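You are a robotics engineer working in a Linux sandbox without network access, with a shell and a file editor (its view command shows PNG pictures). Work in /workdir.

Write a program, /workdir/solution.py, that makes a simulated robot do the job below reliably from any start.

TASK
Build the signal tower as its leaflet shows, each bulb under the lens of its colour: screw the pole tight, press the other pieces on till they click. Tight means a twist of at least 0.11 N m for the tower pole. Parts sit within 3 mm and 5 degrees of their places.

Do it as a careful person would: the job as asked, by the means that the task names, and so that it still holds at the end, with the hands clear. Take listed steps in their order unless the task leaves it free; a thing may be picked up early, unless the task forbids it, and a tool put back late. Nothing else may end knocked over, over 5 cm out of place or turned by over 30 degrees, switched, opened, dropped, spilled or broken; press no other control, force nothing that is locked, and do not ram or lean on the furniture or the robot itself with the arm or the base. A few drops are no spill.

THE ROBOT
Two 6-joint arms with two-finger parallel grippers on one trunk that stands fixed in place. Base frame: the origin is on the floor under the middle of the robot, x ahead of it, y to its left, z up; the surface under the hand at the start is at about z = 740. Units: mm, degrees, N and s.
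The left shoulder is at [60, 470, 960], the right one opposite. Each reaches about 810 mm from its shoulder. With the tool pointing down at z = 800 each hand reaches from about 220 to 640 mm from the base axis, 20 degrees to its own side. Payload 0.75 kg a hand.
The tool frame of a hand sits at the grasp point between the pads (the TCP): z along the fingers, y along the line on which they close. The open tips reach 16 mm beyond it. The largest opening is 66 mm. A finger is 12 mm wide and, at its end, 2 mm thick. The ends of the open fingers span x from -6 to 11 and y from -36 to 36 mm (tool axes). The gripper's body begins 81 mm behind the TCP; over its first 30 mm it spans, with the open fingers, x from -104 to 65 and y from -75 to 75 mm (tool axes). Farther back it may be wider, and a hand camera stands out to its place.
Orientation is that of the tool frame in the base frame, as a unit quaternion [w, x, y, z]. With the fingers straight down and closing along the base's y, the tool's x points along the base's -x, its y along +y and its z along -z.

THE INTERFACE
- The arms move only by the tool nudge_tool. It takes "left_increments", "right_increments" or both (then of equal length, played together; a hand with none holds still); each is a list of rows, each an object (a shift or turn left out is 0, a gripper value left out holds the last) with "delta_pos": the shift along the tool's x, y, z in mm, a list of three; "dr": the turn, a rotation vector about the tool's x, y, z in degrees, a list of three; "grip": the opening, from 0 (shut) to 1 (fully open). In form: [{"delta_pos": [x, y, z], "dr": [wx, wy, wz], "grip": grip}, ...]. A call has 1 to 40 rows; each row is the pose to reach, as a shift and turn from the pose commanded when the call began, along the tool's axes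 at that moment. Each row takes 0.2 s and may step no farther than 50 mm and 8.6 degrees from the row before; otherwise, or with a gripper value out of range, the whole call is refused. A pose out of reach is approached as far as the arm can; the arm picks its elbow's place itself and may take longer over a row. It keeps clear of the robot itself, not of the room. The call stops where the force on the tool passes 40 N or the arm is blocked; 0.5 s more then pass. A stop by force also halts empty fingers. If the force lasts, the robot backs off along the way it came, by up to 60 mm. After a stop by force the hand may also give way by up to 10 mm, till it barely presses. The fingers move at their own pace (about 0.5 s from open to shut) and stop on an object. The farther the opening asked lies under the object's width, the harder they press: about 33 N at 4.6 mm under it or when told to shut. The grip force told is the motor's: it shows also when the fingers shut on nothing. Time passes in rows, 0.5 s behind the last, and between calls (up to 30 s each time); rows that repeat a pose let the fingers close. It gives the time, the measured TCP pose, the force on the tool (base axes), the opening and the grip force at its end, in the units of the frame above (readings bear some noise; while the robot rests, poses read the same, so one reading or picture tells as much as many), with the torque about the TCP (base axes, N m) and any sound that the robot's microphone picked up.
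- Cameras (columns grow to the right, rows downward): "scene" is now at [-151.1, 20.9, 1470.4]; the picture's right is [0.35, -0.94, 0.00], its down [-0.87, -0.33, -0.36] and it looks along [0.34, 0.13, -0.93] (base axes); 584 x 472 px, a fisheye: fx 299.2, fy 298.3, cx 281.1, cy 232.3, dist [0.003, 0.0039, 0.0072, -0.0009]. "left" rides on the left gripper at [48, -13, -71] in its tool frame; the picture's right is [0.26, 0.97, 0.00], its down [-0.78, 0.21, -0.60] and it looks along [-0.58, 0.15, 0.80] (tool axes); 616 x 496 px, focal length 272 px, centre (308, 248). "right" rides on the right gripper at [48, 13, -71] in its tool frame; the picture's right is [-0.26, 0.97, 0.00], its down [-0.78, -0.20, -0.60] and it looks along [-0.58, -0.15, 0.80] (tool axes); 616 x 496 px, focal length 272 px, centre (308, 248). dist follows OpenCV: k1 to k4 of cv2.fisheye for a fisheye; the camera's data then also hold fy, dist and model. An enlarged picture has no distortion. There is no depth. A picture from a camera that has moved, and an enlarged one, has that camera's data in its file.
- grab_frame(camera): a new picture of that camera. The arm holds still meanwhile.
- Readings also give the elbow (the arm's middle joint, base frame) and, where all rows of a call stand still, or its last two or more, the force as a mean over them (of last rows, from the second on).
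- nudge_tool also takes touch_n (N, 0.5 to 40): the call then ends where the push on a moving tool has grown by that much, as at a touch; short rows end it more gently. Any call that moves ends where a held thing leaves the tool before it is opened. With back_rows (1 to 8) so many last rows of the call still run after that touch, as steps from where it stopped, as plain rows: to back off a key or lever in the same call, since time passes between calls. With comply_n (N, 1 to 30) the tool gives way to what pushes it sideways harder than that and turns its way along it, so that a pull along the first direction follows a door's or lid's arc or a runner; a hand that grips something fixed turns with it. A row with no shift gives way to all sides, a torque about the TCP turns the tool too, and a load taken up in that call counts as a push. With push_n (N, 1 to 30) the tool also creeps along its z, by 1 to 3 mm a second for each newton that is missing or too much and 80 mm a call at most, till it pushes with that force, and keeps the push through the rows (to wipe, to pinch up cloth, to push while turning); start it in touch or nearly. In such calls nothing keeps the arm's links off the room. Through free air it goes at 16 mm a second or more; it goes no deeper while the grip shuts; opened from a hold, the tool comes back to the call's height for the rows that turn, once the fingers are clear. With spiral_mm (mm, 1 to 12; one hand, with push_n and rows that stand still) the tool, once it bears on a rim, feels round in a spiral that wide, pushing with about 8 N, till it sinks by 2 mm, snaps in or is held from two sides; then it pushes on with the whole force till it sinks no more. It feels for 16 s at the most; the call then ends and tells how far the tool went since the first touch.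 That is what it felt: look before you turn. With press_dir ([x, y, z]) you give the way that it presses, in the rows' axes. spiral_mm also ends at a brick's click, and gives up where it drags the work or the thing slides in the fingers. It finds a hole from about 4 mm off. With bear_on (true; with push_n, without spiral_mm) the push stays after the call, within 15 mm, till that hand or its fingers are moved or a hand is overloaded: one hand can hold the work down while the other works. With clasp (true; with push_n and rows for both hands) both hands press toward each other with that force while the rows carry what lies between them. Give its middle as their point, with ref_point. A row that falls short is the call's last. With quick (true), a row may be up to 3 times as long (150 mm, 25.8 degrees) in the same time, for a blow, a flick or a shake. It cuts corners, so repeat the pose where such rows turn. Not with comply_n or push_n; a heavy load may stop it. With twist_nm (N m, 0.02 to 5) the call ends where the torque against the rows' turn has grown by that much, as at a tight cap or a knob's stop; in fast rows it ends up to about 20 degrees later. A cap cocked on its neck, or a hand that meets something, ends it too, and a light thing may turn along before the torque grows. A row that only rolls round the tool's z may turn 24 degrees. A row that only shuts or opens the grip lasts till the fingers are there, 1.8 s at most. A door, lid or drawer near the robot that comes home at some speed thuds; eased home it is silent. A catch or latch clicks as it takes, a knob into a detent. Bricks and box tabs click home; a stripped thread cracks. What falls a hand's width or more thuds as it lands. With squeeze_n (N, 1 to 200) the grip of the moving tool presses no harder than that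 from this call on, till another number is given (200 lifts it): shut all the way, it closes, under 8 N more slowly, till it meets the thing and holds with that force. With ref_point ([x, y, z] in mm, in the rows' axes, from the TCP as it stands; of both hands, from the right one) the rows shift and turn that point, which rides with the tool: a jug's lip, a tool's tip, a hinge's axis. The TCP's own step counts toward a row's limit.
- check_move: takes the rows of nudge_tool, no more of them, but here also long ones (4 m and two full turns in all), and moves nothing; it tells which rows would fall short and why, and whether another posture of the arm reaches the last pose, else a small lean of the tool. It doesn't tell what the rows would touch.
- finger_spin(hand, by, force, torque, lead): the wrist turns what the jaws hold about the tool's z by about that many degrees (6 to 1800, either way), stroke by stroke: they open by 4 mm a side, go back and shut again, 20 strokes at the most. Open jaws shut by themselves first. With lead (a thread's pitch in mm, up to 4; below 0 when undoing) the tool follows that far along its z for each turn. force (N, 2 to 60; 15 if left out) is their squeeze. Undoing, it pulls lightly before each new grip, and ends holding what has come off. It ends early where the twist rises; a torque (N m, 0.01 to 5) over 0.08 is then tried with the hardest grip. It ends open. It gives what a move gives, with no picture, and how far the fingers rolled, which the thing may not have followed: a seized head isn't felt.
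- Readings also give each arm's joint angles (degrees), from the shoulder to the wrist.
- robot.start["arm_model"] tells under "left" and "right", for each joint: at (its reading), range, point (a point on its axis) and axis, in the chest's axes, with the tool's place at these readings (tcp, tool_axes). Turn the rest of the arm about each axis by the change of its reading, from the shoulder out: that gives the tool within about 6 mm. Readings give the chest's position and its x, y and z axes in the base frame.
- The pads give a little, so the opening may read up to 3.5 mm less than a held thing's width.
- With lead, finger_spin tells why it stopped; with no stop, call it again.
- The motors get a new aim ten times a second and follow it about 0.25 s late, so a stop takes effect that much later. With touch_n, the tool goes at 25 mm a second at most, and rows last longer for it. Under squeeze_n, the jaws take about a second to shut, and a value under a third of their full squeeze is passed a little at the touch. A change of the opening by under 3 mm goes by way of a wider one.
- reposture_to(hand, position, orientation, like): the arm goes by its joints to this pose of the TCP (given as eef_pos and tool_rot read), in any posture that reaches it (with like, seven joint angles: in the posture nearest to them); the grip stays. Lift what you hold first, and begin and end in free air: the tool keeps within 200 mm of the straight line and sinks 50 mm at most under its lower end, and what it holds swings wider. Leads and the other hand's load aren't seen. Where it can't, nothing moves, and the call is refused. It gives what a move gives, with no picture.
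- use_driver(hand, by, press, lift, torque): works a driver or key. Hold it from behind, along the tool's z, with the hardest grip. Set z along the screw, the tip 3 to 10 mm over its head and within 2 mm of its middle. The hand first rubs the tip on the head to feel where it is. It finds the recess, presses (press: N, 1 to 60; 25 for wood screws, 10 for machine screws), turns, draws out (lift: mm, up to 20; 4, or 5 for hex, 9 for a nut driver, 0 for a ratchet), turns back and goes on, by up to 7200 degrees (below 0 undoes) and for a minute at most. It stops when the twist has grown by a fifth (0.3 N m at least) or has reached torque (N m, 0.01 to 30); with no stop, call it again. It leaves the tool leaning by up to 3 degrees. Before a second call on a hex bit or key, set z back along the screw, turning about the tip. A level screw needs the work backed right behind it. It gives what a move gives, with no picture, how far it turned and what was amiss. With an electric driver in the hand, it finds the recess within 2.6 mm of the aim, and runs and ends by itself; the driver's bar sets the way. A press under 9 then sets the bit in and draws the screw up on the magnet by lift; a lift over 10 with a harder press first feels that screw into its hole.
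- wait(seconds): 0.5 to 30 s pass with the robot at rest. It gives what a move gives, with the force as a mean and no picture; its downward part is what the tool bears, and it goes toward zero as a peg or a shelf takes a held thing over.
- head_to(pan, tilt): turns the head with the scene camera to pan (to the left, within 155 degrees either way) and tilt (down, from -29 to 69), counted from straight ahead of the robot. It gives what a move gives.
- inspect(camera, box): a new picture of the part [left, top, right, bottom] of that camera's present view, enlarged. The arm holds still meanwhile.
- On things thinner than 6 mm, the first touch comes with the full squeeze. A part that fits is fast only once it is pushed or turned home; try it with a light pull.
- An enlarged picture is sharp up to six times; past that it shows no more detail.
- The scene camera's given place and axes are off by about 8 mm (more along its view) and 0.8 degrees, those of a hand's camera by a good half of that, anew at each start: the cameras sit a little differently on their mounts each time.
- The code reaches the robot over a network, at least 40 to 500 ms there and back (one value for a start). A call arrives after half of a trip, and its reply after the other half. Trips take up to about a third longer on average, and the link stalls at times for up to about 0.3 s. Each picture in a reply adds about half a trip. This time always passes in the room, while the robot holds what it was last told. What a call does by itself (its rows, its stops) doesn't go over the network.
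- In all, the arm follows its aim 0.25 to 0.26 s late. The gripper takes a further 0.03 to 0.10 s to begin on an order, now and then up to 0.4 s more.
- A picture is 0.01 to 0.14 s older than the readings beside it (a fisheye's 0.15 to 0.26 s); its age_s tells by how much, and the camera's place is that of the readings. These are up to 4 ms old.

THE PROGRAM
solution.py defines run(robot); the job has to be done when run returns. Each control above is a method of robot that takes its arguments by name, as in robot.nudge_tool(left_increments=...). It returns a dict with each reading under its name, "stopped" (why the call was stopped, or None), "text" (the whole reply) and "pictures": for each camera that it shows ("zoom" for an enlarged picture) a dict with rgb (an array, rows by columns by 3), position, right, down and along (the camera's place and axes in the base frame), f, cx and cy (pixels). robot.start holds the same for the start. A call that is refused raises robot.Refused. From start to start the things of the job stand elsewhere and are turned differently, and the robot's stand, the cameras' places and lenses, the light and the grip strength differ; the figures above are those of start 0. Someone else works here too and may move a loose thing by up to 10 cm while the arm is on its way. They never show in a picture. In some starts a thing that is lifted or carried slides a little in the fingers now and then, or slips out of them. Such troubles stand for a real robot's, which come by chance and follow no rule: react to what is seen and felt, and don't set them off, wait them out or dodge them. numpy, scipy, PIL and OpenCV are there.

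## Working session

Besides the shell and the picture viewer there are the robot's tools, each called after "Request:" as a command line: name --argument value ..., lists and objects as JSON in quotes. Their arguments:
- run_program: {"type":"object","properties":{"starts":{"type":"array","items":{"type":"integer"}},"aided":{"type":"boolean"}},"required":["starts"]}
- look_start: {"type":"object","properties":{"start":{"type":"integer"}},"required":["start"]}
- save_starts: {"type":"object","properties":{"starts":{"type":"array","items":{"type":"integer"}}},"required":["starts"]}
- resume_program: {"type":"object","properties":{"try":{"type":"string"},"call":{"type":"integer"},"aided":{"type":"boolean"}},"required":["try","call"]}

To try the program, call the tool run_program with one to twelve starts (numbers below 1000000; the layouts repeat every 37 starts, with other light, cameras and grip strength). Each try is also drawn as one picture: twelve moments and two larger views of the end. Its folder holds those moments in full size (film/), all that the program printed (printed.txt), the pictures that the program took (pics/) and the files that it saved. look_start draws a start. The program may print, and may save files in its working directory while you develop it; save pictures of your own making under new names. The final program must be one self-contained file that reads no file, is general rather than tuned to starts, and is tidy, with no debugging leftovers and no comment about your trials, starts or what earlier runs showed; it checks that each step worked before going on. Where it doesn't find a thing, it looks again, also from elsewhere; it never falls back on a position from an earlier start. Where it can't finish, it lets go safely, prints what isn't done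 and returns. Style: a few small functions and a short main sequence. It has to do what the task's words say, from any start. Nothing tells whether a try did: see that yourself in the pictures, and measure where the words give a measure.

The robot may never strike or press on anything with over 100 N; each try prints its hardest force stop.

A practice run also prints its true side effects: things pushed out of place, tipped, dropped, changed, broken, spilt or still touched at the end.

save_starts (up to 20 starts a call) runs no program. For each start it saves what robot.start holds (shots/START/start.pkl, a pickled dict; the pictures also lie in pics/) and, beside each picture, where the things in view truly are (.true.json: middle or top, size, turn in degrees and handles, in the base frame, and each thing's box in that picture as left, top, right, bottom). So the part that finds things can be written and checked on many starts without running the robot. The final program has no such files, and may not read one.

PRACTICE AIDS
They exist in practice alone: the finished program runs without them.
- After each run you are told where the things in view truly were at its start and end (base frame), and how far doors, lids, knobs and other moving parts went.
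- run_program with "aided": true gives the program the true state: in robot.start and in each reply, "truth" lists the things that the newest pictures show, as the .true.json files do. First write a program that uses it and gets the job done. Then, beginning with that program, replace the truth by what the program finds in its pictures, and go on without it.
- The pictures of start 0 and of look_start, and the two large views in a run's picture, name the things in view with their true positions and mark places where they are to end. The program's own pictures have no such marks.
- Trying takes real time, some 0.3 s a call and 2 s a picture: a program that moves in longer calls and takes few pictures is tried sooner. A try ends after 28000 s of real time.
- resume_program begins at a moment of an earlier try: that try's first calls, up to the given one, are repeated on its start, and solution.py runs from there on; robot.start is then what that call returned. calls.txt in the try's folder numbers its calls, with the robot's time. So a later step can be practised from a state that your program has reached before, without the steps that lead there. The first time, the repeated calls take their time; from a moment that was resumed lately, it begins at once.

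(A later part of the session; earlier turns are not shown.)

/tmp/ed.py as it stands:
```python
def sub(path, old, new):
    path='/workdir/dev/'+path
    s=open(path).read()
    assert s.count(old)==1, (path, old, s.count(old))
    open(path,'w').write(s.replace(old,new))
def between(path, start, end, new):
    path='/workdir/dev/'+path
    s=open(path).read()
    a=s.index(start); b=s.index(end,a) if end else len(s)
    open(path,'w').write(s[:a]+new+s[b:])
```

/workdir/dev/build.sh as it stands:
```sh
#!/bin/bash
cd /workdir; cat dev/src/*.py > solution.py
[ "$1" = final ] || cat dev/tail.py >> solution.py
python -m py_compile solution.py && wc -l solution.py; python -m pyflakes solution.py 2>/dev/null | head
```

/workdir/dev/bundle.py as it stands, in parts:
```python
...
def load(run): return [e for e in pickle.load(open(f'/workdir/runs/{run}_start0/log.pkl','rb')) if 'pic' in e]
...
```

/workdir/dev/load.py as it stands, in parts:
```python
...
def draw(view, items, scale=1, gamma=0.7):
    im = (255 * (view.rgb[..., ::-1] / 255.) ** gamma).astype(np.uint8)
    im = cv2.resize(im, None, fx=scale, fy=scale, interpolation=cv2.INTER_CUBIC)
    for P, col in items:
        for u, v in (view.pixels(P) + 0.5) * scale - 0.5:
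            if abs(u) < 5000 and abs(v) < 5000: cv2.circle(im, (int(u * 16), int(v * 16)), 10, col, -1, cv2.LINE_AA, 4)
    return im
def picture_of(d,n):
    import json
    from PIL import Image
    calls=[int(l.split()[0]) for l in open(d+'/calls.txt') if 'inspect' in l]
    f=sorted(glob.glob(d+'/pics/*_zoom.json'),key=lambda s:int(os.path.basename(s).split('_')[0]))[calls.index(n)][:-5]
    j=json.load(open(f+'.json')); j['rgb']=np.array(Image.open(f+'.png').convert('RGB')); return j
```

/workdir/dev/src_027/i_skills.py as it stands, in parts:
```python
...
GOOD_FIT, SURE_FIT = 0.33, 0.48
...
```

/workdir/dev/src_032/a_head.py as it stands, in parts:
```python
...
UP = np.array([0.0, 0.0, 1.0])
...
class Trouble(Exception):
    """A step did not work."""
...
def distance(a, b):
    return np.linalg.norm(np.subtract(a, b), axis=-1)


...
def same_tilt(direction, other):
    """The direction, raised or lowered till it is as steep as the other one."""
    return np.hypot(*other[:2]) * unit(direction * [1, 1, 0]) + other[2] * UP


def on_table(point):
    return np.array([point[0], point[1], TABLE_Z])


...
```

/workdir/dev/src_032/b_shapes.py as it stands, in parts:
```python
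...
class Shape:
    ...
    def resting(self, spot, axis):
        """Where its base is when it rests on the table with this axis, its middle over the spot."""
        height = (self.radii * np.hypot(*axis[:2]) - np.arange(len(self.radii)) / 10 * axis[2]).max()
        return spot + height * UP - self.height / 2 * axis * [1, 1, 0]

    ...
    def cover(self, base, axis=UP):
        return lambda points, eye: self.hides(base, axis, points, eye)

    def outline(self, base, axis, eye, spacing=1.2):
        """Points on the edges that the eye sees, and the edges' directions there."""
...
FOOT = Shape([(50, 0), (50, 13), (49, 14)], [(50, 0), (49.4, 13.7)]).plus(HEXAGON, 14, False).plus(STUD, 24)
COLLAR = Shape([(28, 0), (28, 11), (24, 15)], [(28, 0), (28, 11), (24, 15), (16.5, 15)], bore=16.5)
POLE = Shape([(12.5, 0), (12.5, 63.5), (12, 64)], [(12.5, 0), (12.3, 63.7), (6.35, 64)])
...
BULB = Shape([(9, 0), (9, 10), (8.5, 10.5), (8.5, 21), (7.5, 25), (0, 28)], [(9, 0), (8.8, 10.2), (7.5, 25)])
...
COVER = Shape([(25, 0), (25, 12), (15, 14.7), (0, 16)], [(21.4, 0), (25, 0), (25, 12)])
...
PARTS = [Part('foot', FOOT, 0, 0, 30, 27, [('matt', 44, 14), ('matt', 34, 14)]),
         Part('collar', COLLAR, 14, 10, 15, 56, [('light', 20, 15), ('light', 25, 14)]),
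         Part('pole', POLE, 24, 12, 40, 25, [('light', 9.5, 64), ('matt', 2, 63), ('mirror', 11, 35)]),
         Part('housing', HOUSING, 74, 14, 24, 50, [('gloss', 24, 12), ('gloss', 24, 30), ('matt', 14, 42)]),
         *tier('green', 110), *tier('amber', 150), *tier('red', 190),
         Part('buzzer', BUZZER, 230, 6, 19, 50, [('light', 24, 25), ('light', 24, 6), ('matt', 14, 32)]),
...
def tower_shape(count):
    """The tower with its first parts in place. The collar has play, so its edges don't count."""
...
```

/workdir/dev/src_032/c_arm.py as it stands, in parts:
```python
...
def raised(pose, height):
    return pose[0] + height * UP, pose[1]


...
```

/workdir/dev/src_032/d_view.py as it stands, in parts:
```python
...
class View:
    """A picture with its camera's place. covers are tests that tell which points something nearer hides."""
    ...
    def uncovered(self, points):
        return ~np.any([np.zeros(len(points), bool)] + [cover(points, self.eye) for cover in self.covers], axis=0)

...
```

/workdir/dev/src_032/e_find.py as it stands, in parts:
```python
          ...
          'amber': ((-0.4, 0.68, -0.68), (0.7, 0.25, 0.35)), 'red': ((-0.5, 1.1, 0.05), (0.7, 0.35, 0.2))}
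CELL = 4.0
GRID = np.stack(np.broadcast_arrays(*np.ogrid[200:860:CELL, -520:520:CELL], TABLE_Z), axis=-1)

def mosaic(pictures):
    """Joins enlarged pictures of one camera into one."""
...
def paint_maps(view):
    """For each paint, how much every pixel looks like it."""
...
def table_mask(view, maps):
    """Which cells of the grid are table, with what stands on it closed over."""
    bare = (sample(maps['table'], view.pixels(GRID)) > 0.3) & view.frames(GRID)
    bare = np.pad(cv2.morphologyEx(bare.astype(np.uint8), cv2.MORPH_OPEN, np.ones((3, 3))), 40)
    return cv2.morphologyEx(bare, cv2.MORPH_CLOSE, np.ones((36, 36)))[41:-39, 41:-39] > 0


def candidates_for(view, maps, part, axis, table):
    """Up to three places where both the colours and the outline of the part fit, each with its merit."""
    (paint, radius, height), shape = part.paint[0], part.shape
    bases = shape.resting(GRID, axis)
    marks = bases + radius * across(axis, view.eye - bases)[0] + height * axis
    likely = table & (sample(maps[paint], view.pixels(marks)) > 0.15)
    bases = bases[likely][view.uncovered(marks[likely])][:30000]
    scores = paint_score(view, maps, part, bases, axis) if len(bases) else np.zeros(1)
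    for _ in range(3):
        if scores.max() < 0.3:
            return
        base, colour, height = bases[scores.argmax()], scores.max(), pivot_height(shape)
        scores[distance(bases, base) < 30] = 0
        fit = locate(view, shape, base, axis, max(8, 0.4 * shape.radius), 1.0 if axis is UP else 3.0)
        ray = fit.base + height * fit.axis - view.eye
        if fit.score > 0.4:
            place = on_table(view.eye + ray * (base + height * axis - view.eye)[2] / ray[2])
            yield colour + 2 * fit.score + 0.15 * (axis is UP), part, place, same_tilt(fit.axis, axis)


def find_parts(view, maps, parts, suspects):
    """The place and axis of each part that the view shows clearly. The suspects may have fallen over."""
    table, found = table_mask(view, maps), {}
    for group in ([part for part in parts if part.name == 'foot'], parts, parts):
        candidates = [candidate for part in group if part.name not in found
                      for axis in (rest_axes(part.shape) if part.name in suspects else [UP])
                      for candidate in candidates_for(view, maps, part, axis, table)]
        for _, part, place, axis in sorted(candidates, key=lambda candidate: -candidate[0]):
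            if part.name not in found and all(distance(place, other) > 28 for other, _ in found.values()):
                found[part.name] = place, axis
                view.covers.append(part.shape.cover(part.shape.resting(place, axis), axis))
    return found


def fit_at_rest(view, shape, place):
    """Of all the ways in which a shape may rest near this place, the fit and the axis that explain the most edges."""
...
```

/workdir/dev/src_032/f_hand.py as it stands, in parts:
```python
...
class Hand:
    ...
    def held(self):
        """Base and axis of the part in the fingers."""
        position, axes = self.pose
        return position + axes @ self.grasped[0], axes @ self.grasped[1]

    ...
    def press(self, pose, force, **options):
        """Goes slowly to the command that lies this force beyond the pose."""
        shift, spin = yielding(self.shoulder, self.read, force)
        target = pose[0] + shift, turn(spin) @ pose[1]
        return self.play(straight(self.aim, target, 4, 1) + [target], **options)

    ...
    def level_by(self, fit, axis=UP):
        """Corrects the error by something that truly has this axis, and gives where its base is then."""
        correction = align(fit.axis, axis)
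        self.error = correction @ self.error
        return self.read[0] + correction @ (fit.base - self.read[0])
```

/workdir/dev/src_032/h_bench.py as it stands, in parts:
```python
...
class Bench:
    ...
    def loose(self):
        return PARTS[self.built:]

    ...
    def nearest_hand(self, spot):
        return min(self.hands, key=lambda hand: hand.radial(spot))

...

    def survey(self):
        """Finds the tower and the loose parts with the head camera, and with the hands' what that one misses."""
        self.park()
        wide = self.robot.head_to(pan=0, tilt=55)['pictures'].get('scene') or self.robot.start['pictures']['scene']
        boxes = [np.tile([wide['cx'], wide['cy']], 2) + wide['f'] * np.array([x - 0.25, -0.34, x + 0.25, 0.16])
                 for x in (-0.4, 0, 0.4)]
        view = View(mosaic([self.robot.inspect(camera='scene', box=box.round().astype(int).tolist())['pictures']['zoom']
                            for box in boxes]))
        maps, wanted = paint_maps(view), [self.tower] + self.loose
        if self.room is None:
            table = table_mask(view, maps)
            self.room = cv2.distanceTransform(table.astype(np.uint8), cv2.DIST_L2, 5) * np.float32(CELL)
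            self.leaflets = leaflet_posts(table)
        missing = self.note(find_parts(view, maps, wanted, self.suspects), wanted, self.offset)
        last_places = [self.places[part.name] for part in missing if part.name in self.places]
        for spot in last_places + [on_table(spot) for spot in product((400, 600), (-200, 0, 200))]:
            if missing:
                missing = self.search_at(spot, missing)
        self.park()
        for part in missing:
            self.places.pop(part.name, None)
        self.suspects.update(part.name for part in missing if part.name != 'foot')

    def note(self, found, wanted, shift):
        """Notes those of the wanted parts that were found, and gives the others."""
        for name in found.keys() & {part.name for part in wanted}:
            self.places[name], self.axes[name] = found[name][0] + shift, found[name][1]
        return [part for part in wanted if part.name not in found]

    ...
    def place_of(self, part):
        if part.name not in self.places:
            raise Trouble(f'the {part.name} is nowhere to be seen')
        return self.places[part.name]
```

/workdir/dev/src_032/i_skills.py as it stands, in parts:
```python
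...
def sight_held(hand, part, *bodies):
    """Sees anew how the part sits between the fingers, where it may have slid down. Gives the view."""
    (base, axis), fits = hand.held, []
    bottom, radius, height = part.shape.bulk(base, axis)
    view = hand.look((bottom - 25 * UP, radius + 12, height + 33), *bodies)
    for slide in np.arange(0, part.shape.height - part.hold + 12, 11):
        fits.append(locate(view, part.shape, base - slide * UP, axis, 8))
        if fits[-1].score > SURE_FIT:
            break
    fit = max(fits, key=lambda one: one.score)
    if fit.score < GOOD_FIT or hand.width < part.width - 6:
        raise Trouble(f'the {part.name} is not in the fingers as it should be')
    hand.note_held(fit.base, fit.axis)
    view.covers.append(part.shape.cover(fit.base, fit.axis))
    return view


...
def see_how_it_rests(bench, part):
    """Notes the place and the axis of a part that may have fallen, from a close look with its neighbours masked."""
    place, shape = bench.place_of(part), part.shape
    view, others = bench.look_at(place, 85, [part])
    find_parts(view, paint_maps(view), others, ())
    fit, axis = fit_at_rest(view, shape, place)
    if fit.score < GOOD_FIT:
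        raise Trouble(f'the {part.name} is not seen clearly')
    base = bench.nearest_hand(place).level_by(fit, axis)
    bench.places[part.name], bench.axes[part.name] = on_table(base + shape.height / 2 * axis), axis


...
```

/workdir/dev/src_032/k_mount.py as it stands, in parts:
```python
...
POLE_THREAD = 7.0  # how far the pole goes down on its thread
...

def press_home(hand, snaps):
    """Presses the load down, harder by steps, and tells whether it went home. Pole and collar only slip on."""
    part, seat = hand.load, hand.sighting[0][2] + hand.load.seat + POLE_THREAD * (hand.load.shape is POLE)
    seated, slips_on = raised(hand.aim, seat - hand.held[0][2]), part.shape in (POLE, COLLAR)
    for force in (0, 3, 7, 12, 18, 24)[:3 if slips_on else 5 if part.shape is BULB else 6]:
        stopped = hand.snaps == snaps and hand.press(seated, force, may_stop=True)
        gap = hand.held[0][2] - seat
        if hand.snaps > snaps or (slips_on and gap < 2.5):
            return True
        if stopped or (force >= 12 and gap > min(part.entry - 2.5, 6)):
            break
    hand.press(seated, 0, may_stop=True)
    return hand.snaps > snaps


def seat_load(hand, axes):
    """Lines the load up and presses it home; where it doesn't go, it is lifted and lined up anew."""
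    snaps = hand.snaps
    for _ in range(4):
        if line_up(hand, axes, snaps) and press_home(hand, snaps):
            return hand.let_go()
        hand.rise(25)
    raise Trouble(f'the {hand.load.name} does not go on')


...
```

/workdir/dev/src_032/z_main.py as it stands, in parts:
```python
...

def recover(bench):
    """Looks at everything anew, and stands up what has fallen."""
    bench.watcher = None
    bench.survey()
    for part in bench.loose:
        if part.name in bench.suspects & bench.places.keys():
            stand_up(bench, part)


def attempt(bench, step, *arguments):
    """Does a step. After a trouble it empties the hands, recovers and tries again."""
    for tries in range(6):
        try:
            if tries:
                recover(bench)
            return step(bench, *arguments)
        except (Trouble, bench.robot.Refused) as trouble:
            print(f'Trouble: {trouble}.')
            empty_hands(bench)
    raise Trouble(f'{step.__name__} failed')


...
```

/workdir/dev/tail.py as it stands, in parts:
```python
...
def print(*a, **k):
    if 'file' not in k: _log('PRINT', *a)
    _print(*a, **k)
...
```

```bash
cd /workdir; python - <<'EOF'
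import sys; sys.path.insert(0,'/tmp')
from ed import *
between('src/k_mount.py', 'def press_home(hand, snaps):', 'def seat_load(', '''def press_home(hand, snaps):
    """Presses the load down, harder by steps, and tells whether it went home. Pole and collar only slip on."""
    part, seat = hand.load, hand.sighting[0][2] + hand.load.seat + POLE_THREAD * (hand.load.shape is POLE)
    seated, slips_on, heard = raised(hand.aim, seat - hand.held[0][2]), part.shape in (POLE, COLLAR), len(hand.sounds)
    for force in (0, 3, 7, 12, 18, 24)[:3 if slips_on else 5 if part.shape is BULB else 6]:
        stopped = hand.snaps == snaps and hand.press(seated, force, may_stop=True)
        gap = hand.held[0][2] - seat
        if hand.snaps > snaps or (slips_on and gap < 2.5):
            return True
        if stopped or (force >= 12 and gap > min(part.entry - 2.5, 6)):
            break
    hand.press(seated, 0, may_stop=True)
    if hand.snaps == snaps and gap < 1.5:
        hand.sounds.insert(heard, 'snap')  # it is on its seat under full force, so the microphone missed its click
    return hand.snaps > snaps


''')
sub('src/e_find.py', '''            if part.name not in found and all(distance(place, other) > 28 for other, _ in found.values()):
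''', '''            if part.name not in found and all(distance(place, found[name][0]) > (BESIDE_FOOT if name == 'foot' else 28)
                                              for name in found):
''')
sub('src/e_find.py', '''CELL = 4.0
''', '''BESIDE_FOOT = FOOT.radius + 6  # the middle of a loose part is no nearer to the tower's axis
CELL = 4.0
''')
sub('src/i_skills.py', '''    fit, axis = fit_at_rest(view, shape, place)
    if fit.score < GOOD_FIT:
        raise Trouble(f'the {part.name} is not seen clearly')
    base = bench.nearest_hand(place).level_by(fit, axis)
''', '''    fit, axis = fit_at_rest(view, shape, place)
    middle = on_table(fit.base + shape.height / 2 * fit.axis)
    if fit.score < GOOD_FIT or distance(middle, bench.place_of(PARTS[0])) < FOOT.radius - 10:
        raise Trouble(f'the {part.name} is not seen clearly')
    base = bench.nearest_hand(place).level_by(fit, axis)
''')
EOF
cat > /tmp/t43.py <<'EOF'
exec(open('/workdir/dev/load.py').read())
d='/workdir/runs/032_start43'
calls=[int(l.split()[0]) for l in open(d+'/calls.txt') if 'inspect' in l]
for n in (433,447,459,469,479):
    view=View(mosaic([picture_of(d,k) for k in (n-2,n-1,n)]))
    maps=paint_maps(view)
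    t=time.time()
    print(n, find_parts(view,maps,[PARTS[0]._replace(shape=tower_shape(11)),PARTS[11]],{'cover'} if n<450 else set()), time.time()-t)
EOF
python /tmp/t43.py
```

```text
433 {'foot': (array([388.3, -16.7, 740. ]), array([0., 0., 1.])), 'cover': (array([615.7, -47. , 740. ]), array([-0.,  1.,  0.]))} 19.552414894104004
447 {'foot': (array([388.3, -16.7, 740. ]), array([0., 0., 1.])), 'cover': (array([624.1, -45.8, 740. ]), array([-0.3,  1. ,  0. ]))} 19.649434566497803
459 {'foot': (array([388.4, -16.7, 740. ]), array([0., 0., 1.]))} 5.525447368621826
469 {'foot': (array([388.2, -16.7, 740. ]), array([0., 0., 1.]))} 4.870833158493042
479 {'foot': (array([388.3, -16.7, 740. ]), array([0., 0., 1.]))} 4.480997800827026
```

```bash
cd /workdir; cat > /tmp/t43b.py <<'EOF'
exec(open('/workdir/dev/load.py').read())
d='/workdir/runs/032_start43'
n=433
view=View(mosaic([picture_of(d,k) for k in (n-2,n-1,n)]))
maps=paint_maps(view)
table=table_mask(view,maps)
items=[(GRID[table][::7],(255,255,0))]
for pl,ax in (((615.7,-47,740),(0,1.,0)),((507+20,-20,740),(0,0,1.))):
    pl,ax=np.array(pl,float),np.array(ax)
    items.append((COVER.outline(COVER.resting(pl,ax),ax,view.eye)[0],(255,0,255)))
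im=draw(view,items,1)
h,w=im.shape[:2]
cv2.imwrite('/workdir/pics/a.png',cv2.resize(im[:h*3//4,w//3:w*3//4],None,fx=2,fy=2))
EOF
python /tmp/t43b.py
```

```text
(no output)
```

View /workdir/pics/a.png

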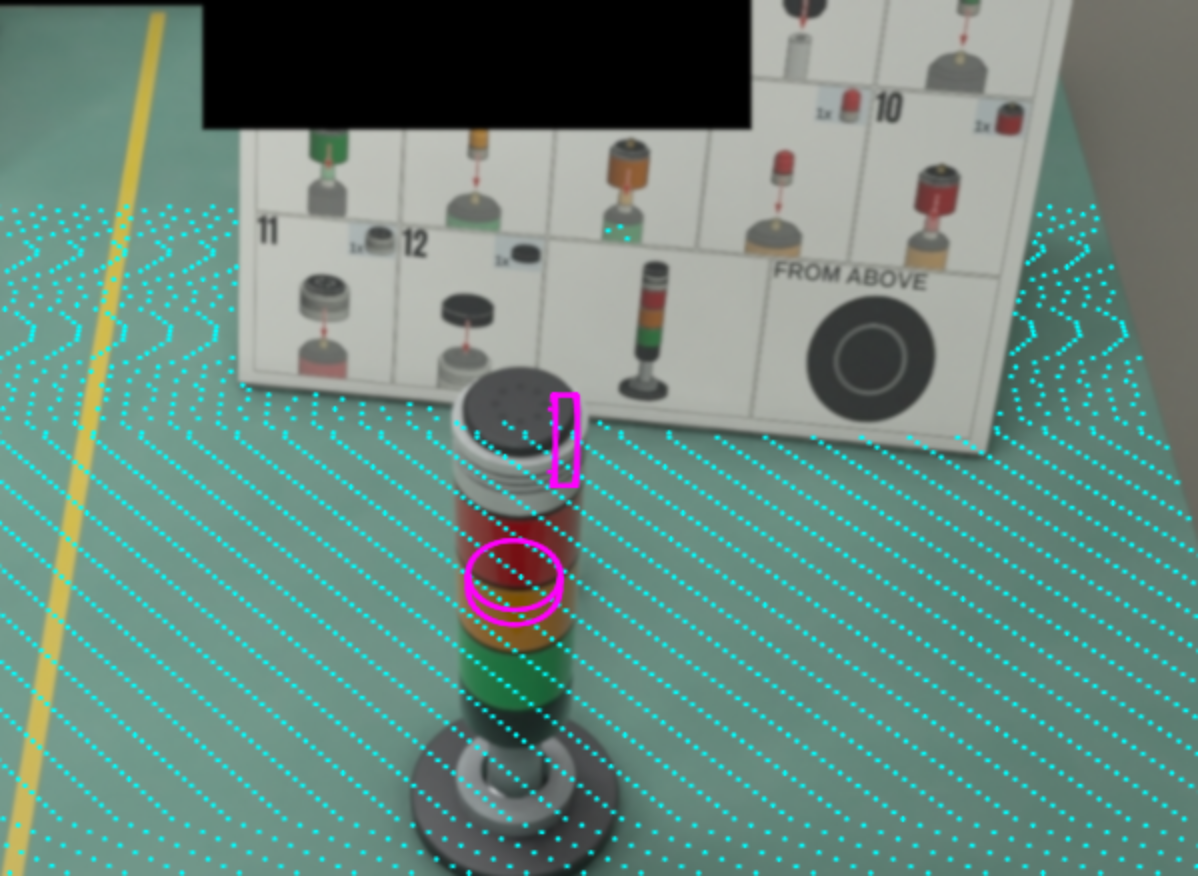

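```bash
cd /workdir; python - <<'EOF'
import sys; sys.path.insert(0,'/tmp')
from ed import *
sub('src/e_find.py', '''        if fit.score > 0.4:
            place = on_table(view.eye + ray * (base + height * axis - view.eye)[2] / ray[2])
            yield colour + 2 * fit.score + 0.15 * (axis is UP), part, place, same_tilt(fit.axis, axis)
''', '''        if fit.score > 0.4 and view.uncovered(shape.outline(fit.base, fit.axis, view.eye)[0]).mean() > 0.5:
            place = on_table(view.eye + ray * (base + height * axis - view.eye)[2] / ray[2])
            yield colour + 2 * fit.score + 0.15 * (axis is UP), part, fit, place, same_tilt(fit.axis, axis)
''')
sub('src/e_find.py', 'for _, part, place, axis in sorted(', 'for _, part, fit, place, axis in sorted(')
sub('src/e_find.py', 'view.covers.append(part.shape.cover(part.shape.resting(place, axis), axis))', 'view.covers.append(part.shape.cover(fit.base, fit.axis))')
sub('src/h_bench.py', '''    def survey(self):
        """Finds the tower and the loose parts with the head camera, and with the hands' what that one misses."""
''', '''    def survey(self, doubted=()):
        """Finds the tower and the loose parts with the head camera, and the doubted or missed ones with the hands'."""
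''')
sub('src/h_bench.py', '''        missing = self.note(find_parts(view, maps, wanted, self.suspects), wanted, self.offset)
''', '''        found = find_parts(view, maps, wanted, self.suspects)
        missing = self.note({name: found[name] for name in found if name not in doubted}, wanted, self.offset)
''')
sub('src/z_main.py', '''def recover(bench):
    """Looks at everything anew, and stands up what has fallen."""
    bench.watcher = None
    bench.survey()
''', '''def recover(bench, closely):
    """Looks at everything anew, closely at the parts in trouble if told to, and stands up what has fallen."""
    bench.watcher = None
    bench.survey(bench.suspects | {part.name for part in bench.loose[:1]} if closely else ())
''')
sub('src/z_main.py', '''    for tries in range(6):
        try:
            if tries:
                recover(bench)
''', '''    for tries in range(8):
        try:
            if tries:
                recover(bench, tries % 3 == 0)
''')
EOF
python /tmp/t43.py; ls dev; grep -n "def \|argv" dev/summ.py | head
```

```text
433 {'foot': (array([388.3, -16.7, 740. ]), array([0., 0., 1.]))} 28.708740949630737
447 {'foot': (array([388.3, -16.7, 740. ]), array([0., 0., 1.]))} 30.84320306777954
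459 {'foot': (array([388.4, -16.7, 740. ]), array([0., 0., 1.]))} 5.907250881195068
469 {'foot': (array([388.2, -16.7, 740. ]), array([0., 0., 1.]))} 5.4315807819366455
479 {'foot': (array([388.3, -16.7, 740. ]), array([0., 0., 1.]))} 5.648701190948486
act0.py
act1.py
base.py
build.sh
bundle.py
bundle2.py
c1.py
c2.py
c3.py
col.py
det.py
drop_exp.py
e1.py
e2.py
e3.py
e4.py
e5.py
e6.py
e7.py
e8.py
fric.py
hov.py
lib0.py
load.py
m0.py
mont.py
obs.pkl
plansim.py
res.py
rest_data.py
src
src_026
src_027
src_029
src_030
src_031
src_032
summ.py
survey_exp.py
t1.py
tags.py
tail.py
vis0.py
x1.py
x2.py
x3.py
2:for d in sorted(glob.glob(f'/workdir/runs/{sys.argv[1]}_start*'),key=lambda d:int(d.split('start')[1])):
```

```bash
cd /workdir; cat > /tmp/reg.py <<'EOF'
exec(open('/workdir/dev/load.py').read())
cv2.setNumThreads(1)
for d in sorted(glob.glob('/workdir/runs/0%s_start*'%sys.argv[1])):
    line=[l for l in open(d+'/log.txt') if ' found ' in l][0]
    n=int(line.split()[0][1:])
    old={m[0].strip():(int(m[1]),int(m[2])) for m in re.findall(r'([a-z ]+)\((-?\d+) (-?\d+)\)',line.split('found')[1].split('missing')[0])}
    view=View(mosaic([picture_of(d,k) for k in (n-2,n-1,n)]))
    f=find_parts(view,paint_maps(view),PARTS,set())
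    diff=[(k,old.get(k),f[k][0][:2] if k in f else None) for k in set(old)|set(f) if k not in f or k not in old or distance(old[k],f[k][0][:2])>4]
    print(d[-11:],len(old),len(f),diff,flush=True)
EOF
(OMP_NUM_THREADS=1 python /tmp/reg.py '{29,31}' >/dev/null; OMP_NUM_THREADS=1 python /tmp/reg.py 29; OMP_NUM_THREADS=1 python /tmp/reg.py 31) > /tmp/r1.txt 2>&1 &
(OMP_NUM_THREADS=1 python /tmp/reg.py 30; OMP_NUM_THREADS=1 python /tmp/reg.py 32) > /tmp/r2.txt 2>&1; wait; cat /tmp/r1.txt /tmp/r2.txt | grep -v "12 12 \[\]"; cat /tmp/r1.txt /tmp/r2.txt | wc -l
```

```text
029_start15 11 11 []
/031_start1 11 11 []
48
```

```bash
cd /workdir; cp -r dev/src dev/src_033; dev/build.sh
```

```text
1706 solution.py
```

Request:
run_program --starts '[43,52,61,62,63,64,65,66,67,68,69,70]' --aided true

```text
start 43: the program ran to its end; ended at 963 s after 446 calls; force stops 0; side effects: none; picture: runs/033_start43/film.png
truly, at the start (base frame, mm): foot collar middle [521.0, 233.0, 747.0], turned 180.0 degrees; tower pole middle [305.0, -329.0, 772.0], turned 142.0 degrees; terminal housing middle [278.0, 57.0, 765.0], turned 50.0 degrees; green bulb middle [300.0, -50.0, 754.0], turned 66.0 degrees; green lens middle [343.0, 180.0, 767.0], turned -49.0 degrees; amber bulb middle [511.0, 146.0, 754.0], turned -70.0 degrees; amber lens middle [403.0, -257.0, 767.0], turned -103.0 degrees; red bulb middle [345.0, 105.0, 754.0], turned -161.0 degrees; red lens middle [493.0, -195.0, 767.0], turned -13.0 degrees; tower buzzer middle [538.0, 41.0, 756.0], turned 150.0 degrees; top cover middle [442.0, 38.0, 748.0], turned 2.0 degrees; tower foot middle [430.0, -75.0, 758.0], turned -90.0 degrees; signal tower leaflet middle [718.0, -80.0, 873.0], turned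 -98.0 degrees; hose coupling middle [530.0, 465.0, 752.0], turned -90.0 degrees; clamp plate middle [680.0, 355.0, 744.0], turned 0.0 degrees
truly, at the end (base frame, mm): foot collar middle [366.0, -12.0, 761.0], turned 135.0 degrees; tower pole middle [367.0, -13.0, 796.0], turned 155.0 degrees; terminal housing middle [367.0, -13.0, 840.0], turned 86.0 degrees; green lens middle [367.0, -13.0, 878.0], turned -59.0 degrees; amber bulb middle [367.0, -13.0, 910.0], turned -92.0 degrees; amber lens middle [367.0, -13.0, 918.0], turned -77.0 degrees; red bulb middle [367.0, -13.0, 950.0], turned -178.0 degrees; red lens middle [367.0, -13.0, 958.0], turned 11.0 degrees; tower buzzer middle [367.0, -13.0, 987.0], turned 135.0 degrees; top cover middle [367.0, -13.0, 1005.0], turned 40.0 degrees; hose coupling middle [530.0, 465.0, 752.0], turned -90.0 degrees
The signal tower is built.

start 52: the program ran to its end; ended at 1139 s after 467 calls; force stops 0; side effects: none; picture: runs/033_start52/film.png
truly, at the start (base frame, mm): foot collar middle [426.0, 89.0, 747.0], turned 103.0 degrees; tower pole middle [541.0, 111.0, 772.0], turned -104.0 degrees; terminal housing middle [446.0, 205.0, 765.0], turned 100.0 degrees; green bulb middle [348.0, -156.0, 754.0], turned 17.0 degrees; green lens middle [582.0, 243.0, 767.0], turned -119.0 degrees; amber bulb middle [413.0, 352.0, 754.0], turned 46.0 degrees; amber lens middle [626.0, -209.0, 767.0], turned 111.0 degrees; red bulb middle [615.0, -8.0, 754.0], turned 143.0 degrees; red lens middle [438.0, -287.0, 767.0], turned -139.0 degrees; tower buzzer middle [469.0, -164.0, 756.0], turned 42.0 degrees; top cover middle [607.0, 123.0, 748.0], turned -165.0 degrees; tower foot middle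 [530.0, -25.0, 758.0], turned -90.0 degrees
truly, at the end (base frame, mm): foot collar middle [360.0, -15.0, 761.0], turned 93.0 degrees; tower pole middle [360.0, -14.0, 796.0], turned -126.0 degrees; terminal housing middle [360.0, -14.0, 840.0], turned 75.0 degrees; green lens middle [360.0, -14.0, 878.0], turned 152.0 degrees; amber bulb middle [360.0, -14.0, 910.0], turned 5.0 degrees; amber lens middle [360.0, -14.0, 918.0], turned 155.0 degrees; red lens middle [360.0, -14.0, 958.0], turned -110.0 degrees; tower buzzer middle [360.0, -14.0, 987.0], turned 61.0 degrees; top cover middle [360.0, -14.0, 1005.0], turned 172.0 degrees
Trouble: the green lens is not where it was.
The signal tower is built.

start 61: the program ran to its end; ended at 869 s after 470 calls; force stops 0; side effects: none; picture: runs/033_start61/film.png
truly, at the start (base frame, mm): foot collar middle [354.0, -141.0, 747.0], turned -168.0 degrees; tower pole middle [432.0, -146.0, 772.0], turned 174.0 degrees; terminal housing middle [433.0, 95.0, 765.0], turned -112.0 degrees; green bulb middle [290.0, -87.0, 754.0], turned -166.0 degrees; green lens middle [539.0, 75.0, 767.0], turned 90.0 degrees; amber bulb middle [357.0, -49.0, 754.0], turned 148.0 degrees; amber lens middle [517.0, -149.0, 767.0], turned 113.0 degrees; red bulb middle [543.0, 200.0, 754.0], turned -93.0 degrees; red lens middle [418.0, -234.0, 767.0], turned -32.0 degrees; tower buzzer middle [348.0, 84.0, 756.0], turned -92.0 degrees; top cover middle [624.0, -68.0, 748.0], turned -97.0 degrees; tower foot middle [480.0, -25.0, 758.0], turned -90.0 degrees
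truly, at the end (base frame, mm): foot collar middle [381.0, -14.0, 761.0], turned -155.0 degrees; tower pole middle [381.0, -14.0, 796.0], turned 179.0 degrees; terminal housing middle [381.0, -14.0, 840.0], turned -137.0 degrees; green bulb middle [381.0, -14.0, 870.0], turned 162.0 degrees; green lens middle [381.0, -14.0, 878.0], turned 75.0 degrees; amber bulb middle [381.0, -14.0, 910.0], turned 150.0 degrees; amber lens middle [381.0, -14.0, 918.0], turned 133.0 degrees; red bulb middle [381.0, -14.0, 950.0], turned -122.0 degrees; red lens middle [381.0, -14.0, 958.0], turned -11.0 degrees; tower buzzer middle [381.0, -14.0, 987.0], turned -127.0 degrees; top cover middle [381.0, -14.0, 1005.0], turned -78.0 degrees; hose coupling middle [580.0, 515.0, 752.0], turned -90.0 degrees
The signal tower is built.

start 62: the program ran to its end; ended at 1104 s after 525 calls; force stops 0; side effects: none; picture: runs/033_start62/film.png
truly, at the start (base frame, mm): foot collar middle [412.0, 127.0, 747.0], turned 9.0 degrees; tower pole middle [329.0, -244.0, 772.0], turned -31.0 degrees; terminal housing middle [331.0, -50.0, 765.0], turned -10.0 degrees; green bulb middle [398.0, -196.0, 754.0], turned -96.0 degrees; green lens middle [414.0, 207.0, 767.0], turned 23.0 degrees; amber bulb middle [310.0, 94.0, 754.0], turned -117.0 degrees; amber lens middle [465.0, -229.0, 767.0], turned 157.0 degrees; red bulb middle [406.0, 5.0, 754.0], turned 111.0 degrees; red lens middle [327.0, -123.0, 767.0], turned -5.0 degrees; tower buzzer middle [562.0, -181.0, 756.0], turned -150.0 degrees; top cover middle [517.0, 77.0, 748.0], turned 75.0 degrees; tower foot middle [480.0, -75.0, 758.0], turned -90.0 degrees; signal tower leaflet middle [761.0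, 48.0, 873.0], turned -99.0 degrees; hose coupling middle [580.0, 465.0, 752.0], turned -90.0 degrees
truly, at the end (base frame, mm): foot collar middle [394.0, 14.0, 761.0], turned 23.0 degrees; tower pole middle [393.0, 14.0, 796.0], turned -20.0 degrees; terminal housing middle [393.0, 14.0, 840.0], turned -33.0 degrees; green lens middle [393.0, 14.0, 878.0], turned 8.0 degrees; amber lens middle [393.0, 14.0, 918.0], turned -176.0 degrees; red bulb middle [393.0, 14.0, 950.0], turned 67.0 degrees; red lens middle [393.0, 14.0, 958.0], turned 8.0 degrees; tower buzzer middle [393.0, 14.0, 987.0], turned -121.0 degrees; top cover middle [393.0, 14.0, 1005.0], turned 79.0 degrees
The signal tower is built.

start 63: the program ran to its end; ended at 1113 s after 515 calls; force stops 0; side effects: none; picture: runs/033_start63/film.png
truly, at the start (base frame, mm): foot collar middle [454.0, 334.0, 747.0], turned -162.0 degrees; tower pole middle [483.0, -79.0, 772.0], turned 79.0 degrees; terminal housing middle [435.0, -168.0, 765.0], turned -157.0 degrees; green bulb middle [406.0, -73.0, 754.0], turned 138.0 degrees; green lens middle [599.0, -73.0, 767.0], turned -144.0 degrees; amber bulb middle [520.0, 280.0, 754.0], turned 140.0 degrees; amber lens middle [342.0, -35.0, 767.0], turned 33.0 degrees; red bulb middle [528.0, -96.0, 754.0], turned -43.0 degrees; red lens middle [324.0, -210.0, 767.0], turned 161.0 degrees; tower buzzer middle [351.0, 149.0, 756.0], turned -43.0 degrees; top cover middle [527.0, 156.0, 748.0], turned 120.0 degrees; tower foot middle [480.0, 25.0, 758.0], turned -90.0 degrees
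truly, at the end (base frame, mm): foot collar middle [339.0, 20.0, 761.0], turned 163.0 degrees; tower pole middle [339.0, 19.0, 796.0], turned 128.0 degrees; terminal housing middle [339.0, 19.0, 840.0], turned 150.0 degrees; green bulb middle [339.0, 19.0, 870.0], turned 135.0 degrees; green lens middle [339.0, 19.0, 878.0], turned -120.0 degrees; amber bulb middle [339.0, 19.0, 910.0], turned 107.0 degrees; amber lens middle [339.0, 19.0, 918.0], turned 62.0 degrees; red lens middle [339.0, 19.0, 958.0], turned 178.0 degrees; tower buzzer middle [339.0, 19.0, 987.0], turned -52.0 degrees; top cover middle [339.0, 19.0, 1005.0], turned 96.0 degrees
Trouble: the amber lens is not where it was.
The signal tower is built.

start 64: the program ran to its end; ended at 1192 s after 523 calls; force stops 0; side effects: none; picture: runs/033_start64/film.png
truly, at the start (base frame, mm): foot collar middle [453.0, 231.0, 747.0], turned 29.0 degrees; tower pole middle [348.0, -35.0, 772.0], turned 52.0 degrees; terminal housing middle [498.0, 134.0, 765.0], turned -46.0 degrees; green bulb middle [577.0, -289.0, 754.0], turned -51.0 degrees; green lens middle [579.0, 291.0, 767.0], turned 103.0 degrees; amber bulb middle [408.0, 62.0, 754.0], turned 27.0 degrees; amber lens middle [479.0, -147.0, 767.0], turned 176.0 degrees; red bulb middle [302.0, 264.0, 754.0], turned -48.0 degrees; red lens middle [413.0, -221.0, 767.0], turned 22.0 degrees; tower buzzer middle [303.0, -109.0, 756.0], turned -159.0 degrees; top cover middle [563.0, -162.0, 748.0], turned 123.0 degrees; tower foot middle [480.0, -25.0, 758.0], turned -90.0 degrees
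truly, at the end (base frame, mm): foot collar middle [377.0, -15.0, 761.0], turned 2.0 degrees; tower pole middle [375.0, -15.0, 796.0], turned -2.0 degrees; terminal housing middle [375.0, -15.0, 840.0], turned -63.0 degrees; green lens middle [375.0, -15.0, 878.0], turned 66.0 degrees; amber bulb middle [375.0, -15.0, 910.0], turned 64.0 degrees; amber lens middle [375.0, -15.0, 918.0], turned -164.0 degrees; red bulb middle [375.0, -15.0, 950.0], turned -22.0 degrees; red lens middle [375.0, -15.0, 958.0], turned 89.0 degrees; tower buzzer middle [375.0, -15.0, 987.0], turned 174.0 degrees; top cover middle [375.0, -15.0, 1005.0], turned 154.0 degrees; hose coupling middle [580.0, 515.0, 752.0], turned -90.0 degrees
Trouble: the red lens is not where it was.
The signal tower is built.

start 65: the program ran to its end; ended at 959 s after 530 calls; force stops 0; side effects: none; picture: runs/033_start65/film.png
truly, at the start (base frame, mm): foot collar middle [414.0, 317.0, 747.0], turned 73.0 degrees; tower pole middle [425.0, -180.0, 772.0], turned 150.0 degrees; terminal housing middle [378.0, 151.0, 765.0], turned -97.0 degrees; green bulb middle [398.0, -88.0, 754.0], turned 53.0 degrees; green lens middle [301.0, 320.0, 767.0], turned -76.0 degrees; amber bulb middle [369.0, 257.0, 754.0], turned 86.0 degrees; amber lens middle [533.0, 130.0, 767.0], turned -136.0 degrees; red bulb middle [505.0, 259.0, 754.0], turned -4.0 degrees; red lens middle [291.0, 203.0, 767.0], turned 81.0 degrees; tower buzzer middle [312.0, -192.0, 756.0], turned -47.0 degrees; top cover middle [308.0, 1.0, 748.0], turned 77.0 degrees; tower foot middle [430.0, 25.0, 758.0], turned -90.0 degrees; signal tower leaflet middle [708.0, -18.0, 873.0], turned -88.0 degrees
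truly, at the end (base frame, mm): foot collar middle [409.0, 16.0, 761.0], turned 8.0 degrees; tower pole middle [409.0, 15.0, 796.0], turned 158.0 degrees; terminal housing middle [409.0, 15.0, 840.0], turned -100.0 degrees; green lens middle [409.0, 15.0, 878.0], turned -63.0 degrees; amber bulb middle [409.0, 15.0, 910.0], turned 86.0 degrees; amber lens middle [409.0, 15.0, 918.0], turned -152.0 degrees; red bulb middle [409.0, 15.0, 950.0], turned -30.0 degrees; red lens middle [409.0, 15.0, 958.0], turned 78.0 degrees; tower buzzer middle [409.0, 15.0, 987.0], turned -70.0 degrees; top cover middle [409.0, 15.0, 1005.0], turned 69.0 degrees
Trouble: the amber bulb is not where it was.
The signal tower is built.

start 66: the program ran to its end; ended at 1330 s after 555 calls; force stops 0; side effects: none; picture: runs/033_start66/film.png
truly, at the start (base frame, mm): foot collar middle [466.0, -72.0, 747.0], turned 9.0 degrees; tower pole middle [399.0, -77.0, 772.0], turned -17.0 degrees; terminal housing middle [335.0, 237.0, 765.0], turned 117.0 degrees; green bulb middle [474.0, -194.0, 754.0], turned 162.0 degrees; green lens middle [350.0, 415.0, 767.0], turned 159.0 degrees; amber bulb middle [545.0, 360.0, 754.0], turned -117.0 degrees; amber lens middle [324.0, 120.0, 767.0], turned 94.0 degrees; red bulb middle [474.0, 337.0, 754.0], turned 142.0 degrees; red lens middle [543.0, -146.0, 767.0], turned -13.0 degrees; tower buzzer middle [376.0, 6.0, 756.0], turned 152.0 degrees; top cover middle [464.0, 207.0, 748.0], turned -132.0 degrees; tower foot middle [480.0, 75.0, 758.0], turned -90.0 degrees; hose coupling middle [580.0, 615.0, 752.0], turned -90.0 degrees; signal tower leaflet middle [762.0, 170.0, 873.0], turned -88.0 degrees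; clamp plate middle [730.0, 505.0, 744.0], turned 0.0 degrees
truly, at the end (base frame, mm): foot collar middle [332.0, 3.0, 761.0], turned 17.0 degrees; tower pole middle [334.0, 3.0, 796.0], turned -20.0 degrees; terminal housing middle [334.0, 3.0, 840.0], turned 98.0 degrees; green lens middle [334.0, 3.0, 878.0], turned 110.0 degrees; amber bulb middle [334.0, 3.0, 910.0], turned -164.0 degrees; amber lens middle [334.0, 3.0, 918.0], turned 71.0 degrees; red bulb middle [334.0, 3.0, 950.0], turned 100.0 degrees; red lens middle [334.0, 3.0, 958.0], turned 12.0 degrees; tower buzzer middle [334.0, 3.0, 987.0], turned 140.0 degrees; top cover middle [334.0, 3.0, 1005.0], turned -159.0 degrees; hose coupling middle [580.0, 615.0, 752.0], turned -90.0 degrees
The signal tower is built.

start 67: the program ran to its end; ended at 959 s after 470 calls; force stops 0; side effects: none; picture: runs/033_start67/film.png
truly, at the start (base frame, mm): foot collar middle [263.0, 110.0, 747.0], turned -142.0 degrees; tower pole middle [543.0, -88.0, 772.0], turned 99.0 degrees; terminal housing middle [393.0, 89.0, 765.0], turned -107.0 degrees; green bulb middle [499.0, -219.0, 754.0], turned 95.0 degrees; green lens middle [430.0, 182.0, 767.0], turned 57.0 degrees; amber bulb middle [365.0, 191.0, 754.0], turned 1.0 degrees; amber lens middle [371.0, -247.0, 767.0], turned 66.0 degrees; red bulb middle [484.0, 63.0, 754.0], turned 34.0 degrees; red lens middle [296.0, -53.0, 767.0], turned -158.0 degrees; tower buzzer middle [478.0, -160.0, 756.0], turned -69.0 degrees; top cover middle [399.0, 271.0, 748.0], turned 57.0 degrees; tower foot middle [430.0, -25.0, 758.0], turned -90.0 degrees
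truly, at the end (base frame, mm): foot collar middle [384.0, -5.0, 761.0], turned -81.0 degrees; tower pole middle [385.0, -5.0, 796.0], turned 110.0 degrees; terminal housing middle [385.0, -5.0, 840.0], turned -85.0 degrees; green lens middle [385.0, -5.0, 878.0], turned 38.0 degrees; amber bulb middle [385.0, -5.0, 910.0], turned 16.0 degrees; amber lens middle [385.0, -5.0, 918.0], turned 83.0 degrees; red bulb middle [385.0, -5.0, 950.0], turned 65.0 degrees; red lens middle [385.0, -5.0, 958.0], turned 162.0 degrees; tower buzzer middle [385.0, -5.0, 987.0], turned -52.0 degrees; top cover middle [385.0, -5.0, 1005.0], turned -1.0 degrees; hose coupling middle [530.0, 515.0, 752.0], turned -90.0 degrees
The signal tower is built.

start 68: the program ran to its end; ended at 1003 s after 491 calls; force stops 0; side effects: none; picture: runs/033_start68/film.png
truly, at the start (base frame, mm): foot collar middle [432.0, 317.0, 747.0], turned 19.0 degrees; tower pole middle [365.0, -260.0, 772.0], turned 79.0 degrees; terminal housing middle [449.0, 114.0, 765.0], turned -102.0 degrees; green bulb middle [298.0, -258.0, 754.0], turned -142.0 degrees; green lens middle [540.0, 185.0, 767.0], turned -109.0 degrees; amber bulb middle [467.0, -219.0, 754.0], turned 175.0 degrees; amber lens middle [437.0, -162.0, 767.0], turned 164.0 degrees; red bulb middle [392.0, 216.0, 754.0], turned 28.0 degrees; red lens middle [592.0, -18.0, 767.0], turned 32.0 degrees; tower buzzer middle [371.0, 84.0, 756.0], turned 66.0 degrees; top cover middle [602.0, 94.0, 748.0], turned -86.0 degrees; tower foot middle [480.0, -25.0, 758.0], turned -90.0 degrees
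truly, at the end (base frame, mm): foot collar middle [320.0, -31.0, 761.0], turned -30.0 degrees; tower pole middle [321.0, -30.0, 796.0], turned 79.0 degrees; terminal housing middle [321.0, -30.0, 840.0], turned -154.0 degrees; green lens middle [321.0, -30.0, 878.0], turned -141.0 degrees; amber lens middle [321.0, -30.0, 918.0], turned -176.0 degrees; red bulb middle [321.0, -30.0, 950.0], turned 1.0 degrees; red lens middle [321.0, -30.0, 958.0], turned 50.0 degrees; tower buzzer middle [321.0, -30.0, 987.0], turned 52.0 degrees; top cover middle [321.0, -30.0, 1005.0], turned -69.0 degrees
Trouble: the cover is not where it was.
The signal tower is built.

start 69: the program ran to its end; ended at 1016 s after 553 calls; force stops 0; side effects: none; picture: runs/033_start69/film.png
truly, at the start (base frame, mm): foot collar middle [385.0, 9.0, 747.0], turned -178.0 degrees; tower pole middle [389.0, -321.0, 772.0], turned -157.0 degrees; terminal housing middle [288.0, 49.0, 765.0], turned -54.0 degrees; green bulb middle [314.0, -152.0, 754.0], turned -41.0 degrees; green lens middle [437.0, 247.0, 767.0], turned -21.0 degrees; amber bulb middle [519.0, 133.0, 754.0], turned 87.0 degrees; amber lens middle [545.0, -198.0, 767.0], turned -1.0 degrees; red bulb middle [582.0, -104.0, 754.0], turned 14.0 degrees; red lens middle [403.0, -236.0, 767.0], turned 89.0 degrees; tower buzzer middle [420.0, 100.0, 756.0], turned 128.0 degrees; top cover middle [537.0, 203.0, 748.0], turned 17.0 degrees; tower foot middle [480.0, -75.0, 758.0], turned -90.0 degrees
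truly, at the end (base frame, mm): foot collar middle [374.0, -14.0, 761.0], turned -180.0 degrees; tower pole middle [375.0, -13.0, 796.0], turned -145.0 degrees; terminal housing middle [375.0, -13.0, 840.0], turned -18.0 degrees; green lens middle [375.0, -13.0, 878.0], turned -48.0 degrees; amber bulb middle [375.0, -13.0, 910.0], turned 112.0 degrees; amber lens middle [375.0, -13.0, 918.0], turned 26.0 degrees; red lens middle [375.0, -13.0, 958.0], turned 110.0 degrees; tower buzzer middle [375.0, -13.0, 987.0], turned 118.0 degrees; top cover middle [375.0, -13.0, 1005.0], turned -10.0 degrees; hose coupling middle [580.0, 465.0, 752.0], turned -90.0 degrees
The signal tower is built.

start 70: the program ran to its end; ended at 1130 s after 526 calls; force stops 0; side effects: none; picture: runs/033_start70/film.png
truly, at the start (base frame, mm): foot collar middle [501.0, 350.0, 747.0], turned -91.0 degrees; tower pole middle [330.0, -87.0, 772.0], turned 24.0 degrees; terminal housing middle [525.0, 198.0, 765.0], turned -173.0 degrees; green bulb middle [512.0, -124.0, 754.0], turned 104.0 degrees; green lens middle [392.0, 318.0, 767.0], turned 94.0 degrees; amber bulb middle [302.0, 92.0, 754.0], turned 166.0 degrees; amber lens middle [545.0, 58.0, 767.0], turned 106.0 degrees; red bulb middle [415.0, 221.0, 754.0], turned -76.0 degrees; red lens middle [317.0, -183.0, 767.0], turned -49.0 degrees; tower buzzer middle [416.0, -160.0, 756.0], turned 111.0 degrees; top cover middle [309.0, -1.0, 748.0], turned 146.0 degrees; tower foot middle [430.0, 25.0, 758.0], turned -90.0 degrees; hose coupling middle [530.0, 565.0, 752.0], turned -90.0 degrees; clamp plate middle [680.0, 455.0, 744.0], turned 0.0 degrees; signal tower leaflet middle [732.0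, 45.0, 873.0], turned -78.0 degrees
truly, at the end (base frame, mm): foot collar middle [407.0, 23.0, 761.0], turned -114.0 degrees; tower pole middle [408.0, 21.0, 796.0], turned 33.0 degrees; terminal housing middle [408.0, 21.0, 840.0], turned 166.0 degrees; green lens middle [408.0, 21.0, 878.0], turned 68.0 degrees; amber lens middle [408.0, 21.0, 918.0], turned 94.0 degrees; red bulb middle [408.0, 21.0, 950.0], turned -91.0 degrees; red lens middle [408.0, 21.0, 958.0], turned -11.0 degrees; tower buzzer middle [408.0, 21.0, 987.0], turned 125.0 degrees; top cover middle [408.0, 21.0, 1005.0], turned 145.0 degrees; hose coupling middle [530.0, 565.0, 752.0], turned -90.0 degrees
The signal tower is built.
```

```bash
cd /workdir; python dev/summ.py 033 | cut -c1-330; cat dev/summ.py
```

```text
033_start43 t963 net 9 twist 0.249 collar 1.4 1.4 1.3 1.4 reset 1.0 | amber bulb<pop> side housing <snap>
033_start52 t1139 net 9 twist 0.244 collar 1.2 0.8 | ! Trouble: the green lens is not where it was. green lens<snap, pop> refast amber bulb<snap> side housing <snap>
033_start61 t869 net 9 twist 0.225 collar 0.9 0.8 | amber bulb<pop> refast amber lens<snap> side housing <snap>
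033_start62 t1104 net 8 twist 0.282 collar 0.9 1.3 1.4 1.5 reset reset 1.1 | pole retry pole retry pole retry amber bulb<pop, snap> side housing <snap>
033_start63 t1113 net 9 twist 0.205 collar 1.6 1.6 1.6 1.5 reset 2.2 2.2 2.2 reset 0.8 | ! Trouble: the amber lens is not where it was. green lens<snap, pop> refast amber bulb<snap> side housing <snap>
033_start64 t1192 net 9 twist 0.303 collar 1.5 1.3 1.3 1.4 reset 1.2 | green lens<pop> refast amber bulb<snap> ! Trouble: the red lens is not where it was. side housing <snap>
033_start65 t959 net 9 twist 0.364 collar 2.6 2.6 2.7 2.7 reset 2.5 2.5 2.6 reset 2.2 2.1 2.2 reset 0.5 | housing retry green lens<pop> refast ! Trouble: the amber bulb is not where it was. side housing <snap>
033_start66 t1330 net 9 twist 0.311 collar 3.2 3.3 2.4 2.4 reset 3.1 2.4 1.9 reset 1.5 | pole retry amber bulb<pop> side housing <snap>
033_start67 t959 net 9 twist 0.209 collar 2.4 2.4 2.5 2.5 reset 1.1 | amber bulb<pop> side housing <snap>
033_start68 t1003 net 9 twist 0.126 0.213 collar 1.9 2.0 2.1 2.1 reset 1.4 | ! Trouble: the cover is not where it was.
033_start69 t1016 net 9 twist 0.210 collar 2.0 1.9 2.0 1.9 reset 3.5 2.3 2.3 reset 1.3 | green lens<snap, pop> refast amber bulb<snap> side housing <snap>
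033_start70 t1130 net 9 twist 0.249 collar 2.4 2.4 2.5 2.5 reset 1.8 1.8 1.8 reset 1.3 | green lens<snap, pop> refast amber bulb<snap> side housing <snap>
import re,glob,sys
for d in sorted(glob.glob(f'/workdir/runs/{sys.argv[1]}_start*'),key=lambda d:int(d.split('start')[1])):
    L=open(d+'/log.txt').read().splitlines(); cur=''; ev=[]; tw=[]; col=[]; snaps=pops=0; incol=False
    for l in L:
        m=re.search(r' MOUNT +(.*)',l)
        if m: cur=m.group(1).strip(); incol=False
        if 'CENTRE_COLLAR' in l: incol=True
        if 'PRESS_FROM_SIDE' in l: cur='side '+l.split('SIDE')[1].strip(); ev.append(cur)
        if 'PRESS_FAST' in l and not cur.startswith('side'): ev.append('refast')
        m=re.search(r"heard: ([^']*)",l)
        if m:
            snaps+=m.group(1).count('snap'); pops+=m.group(1).count('pop')
            if m.group(1)!='snap' or cur.startswith('side') or ev[-1:]==['refast']: ev.append('%s<%s>'%(cur if not cur.startswith('side') else '',m.group(1)))
        m=re.search(r'FIRM_UP.*-> (\S+)',l)
        if m: tw.append(m.group(1))
        m=re.search(r'SEAT_MISS \w+ collar.*-> \[([^\]]*)\]',l)
        if m and incol: col.append('%.1f'%sum(float(x)**2 for x in m.group(1).split())**.5)
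        if incol and 'PRESS_HOME' in l: col.append('reset')
        if 'PRINT' in l and 'is built' not in l: ev.append('!'+l.split('PRINT')[1][:70])
        if 'passed its limit' in l and '!!' in l: ev.append('FORCE@'+l.split()[0])
        if 'PRESS_HOME' in l and '-> False' in l: ev.append(cur+' retry')
        if 'TURNING' in l: ev.append('turn')
        if 'Error' in l: ev.append(l[:80])
    print(d.split('/')[-1],L[-1].split()[1],'net',snaps-pops,'twist',*tw,'collar',*col,'|',*ev)
```

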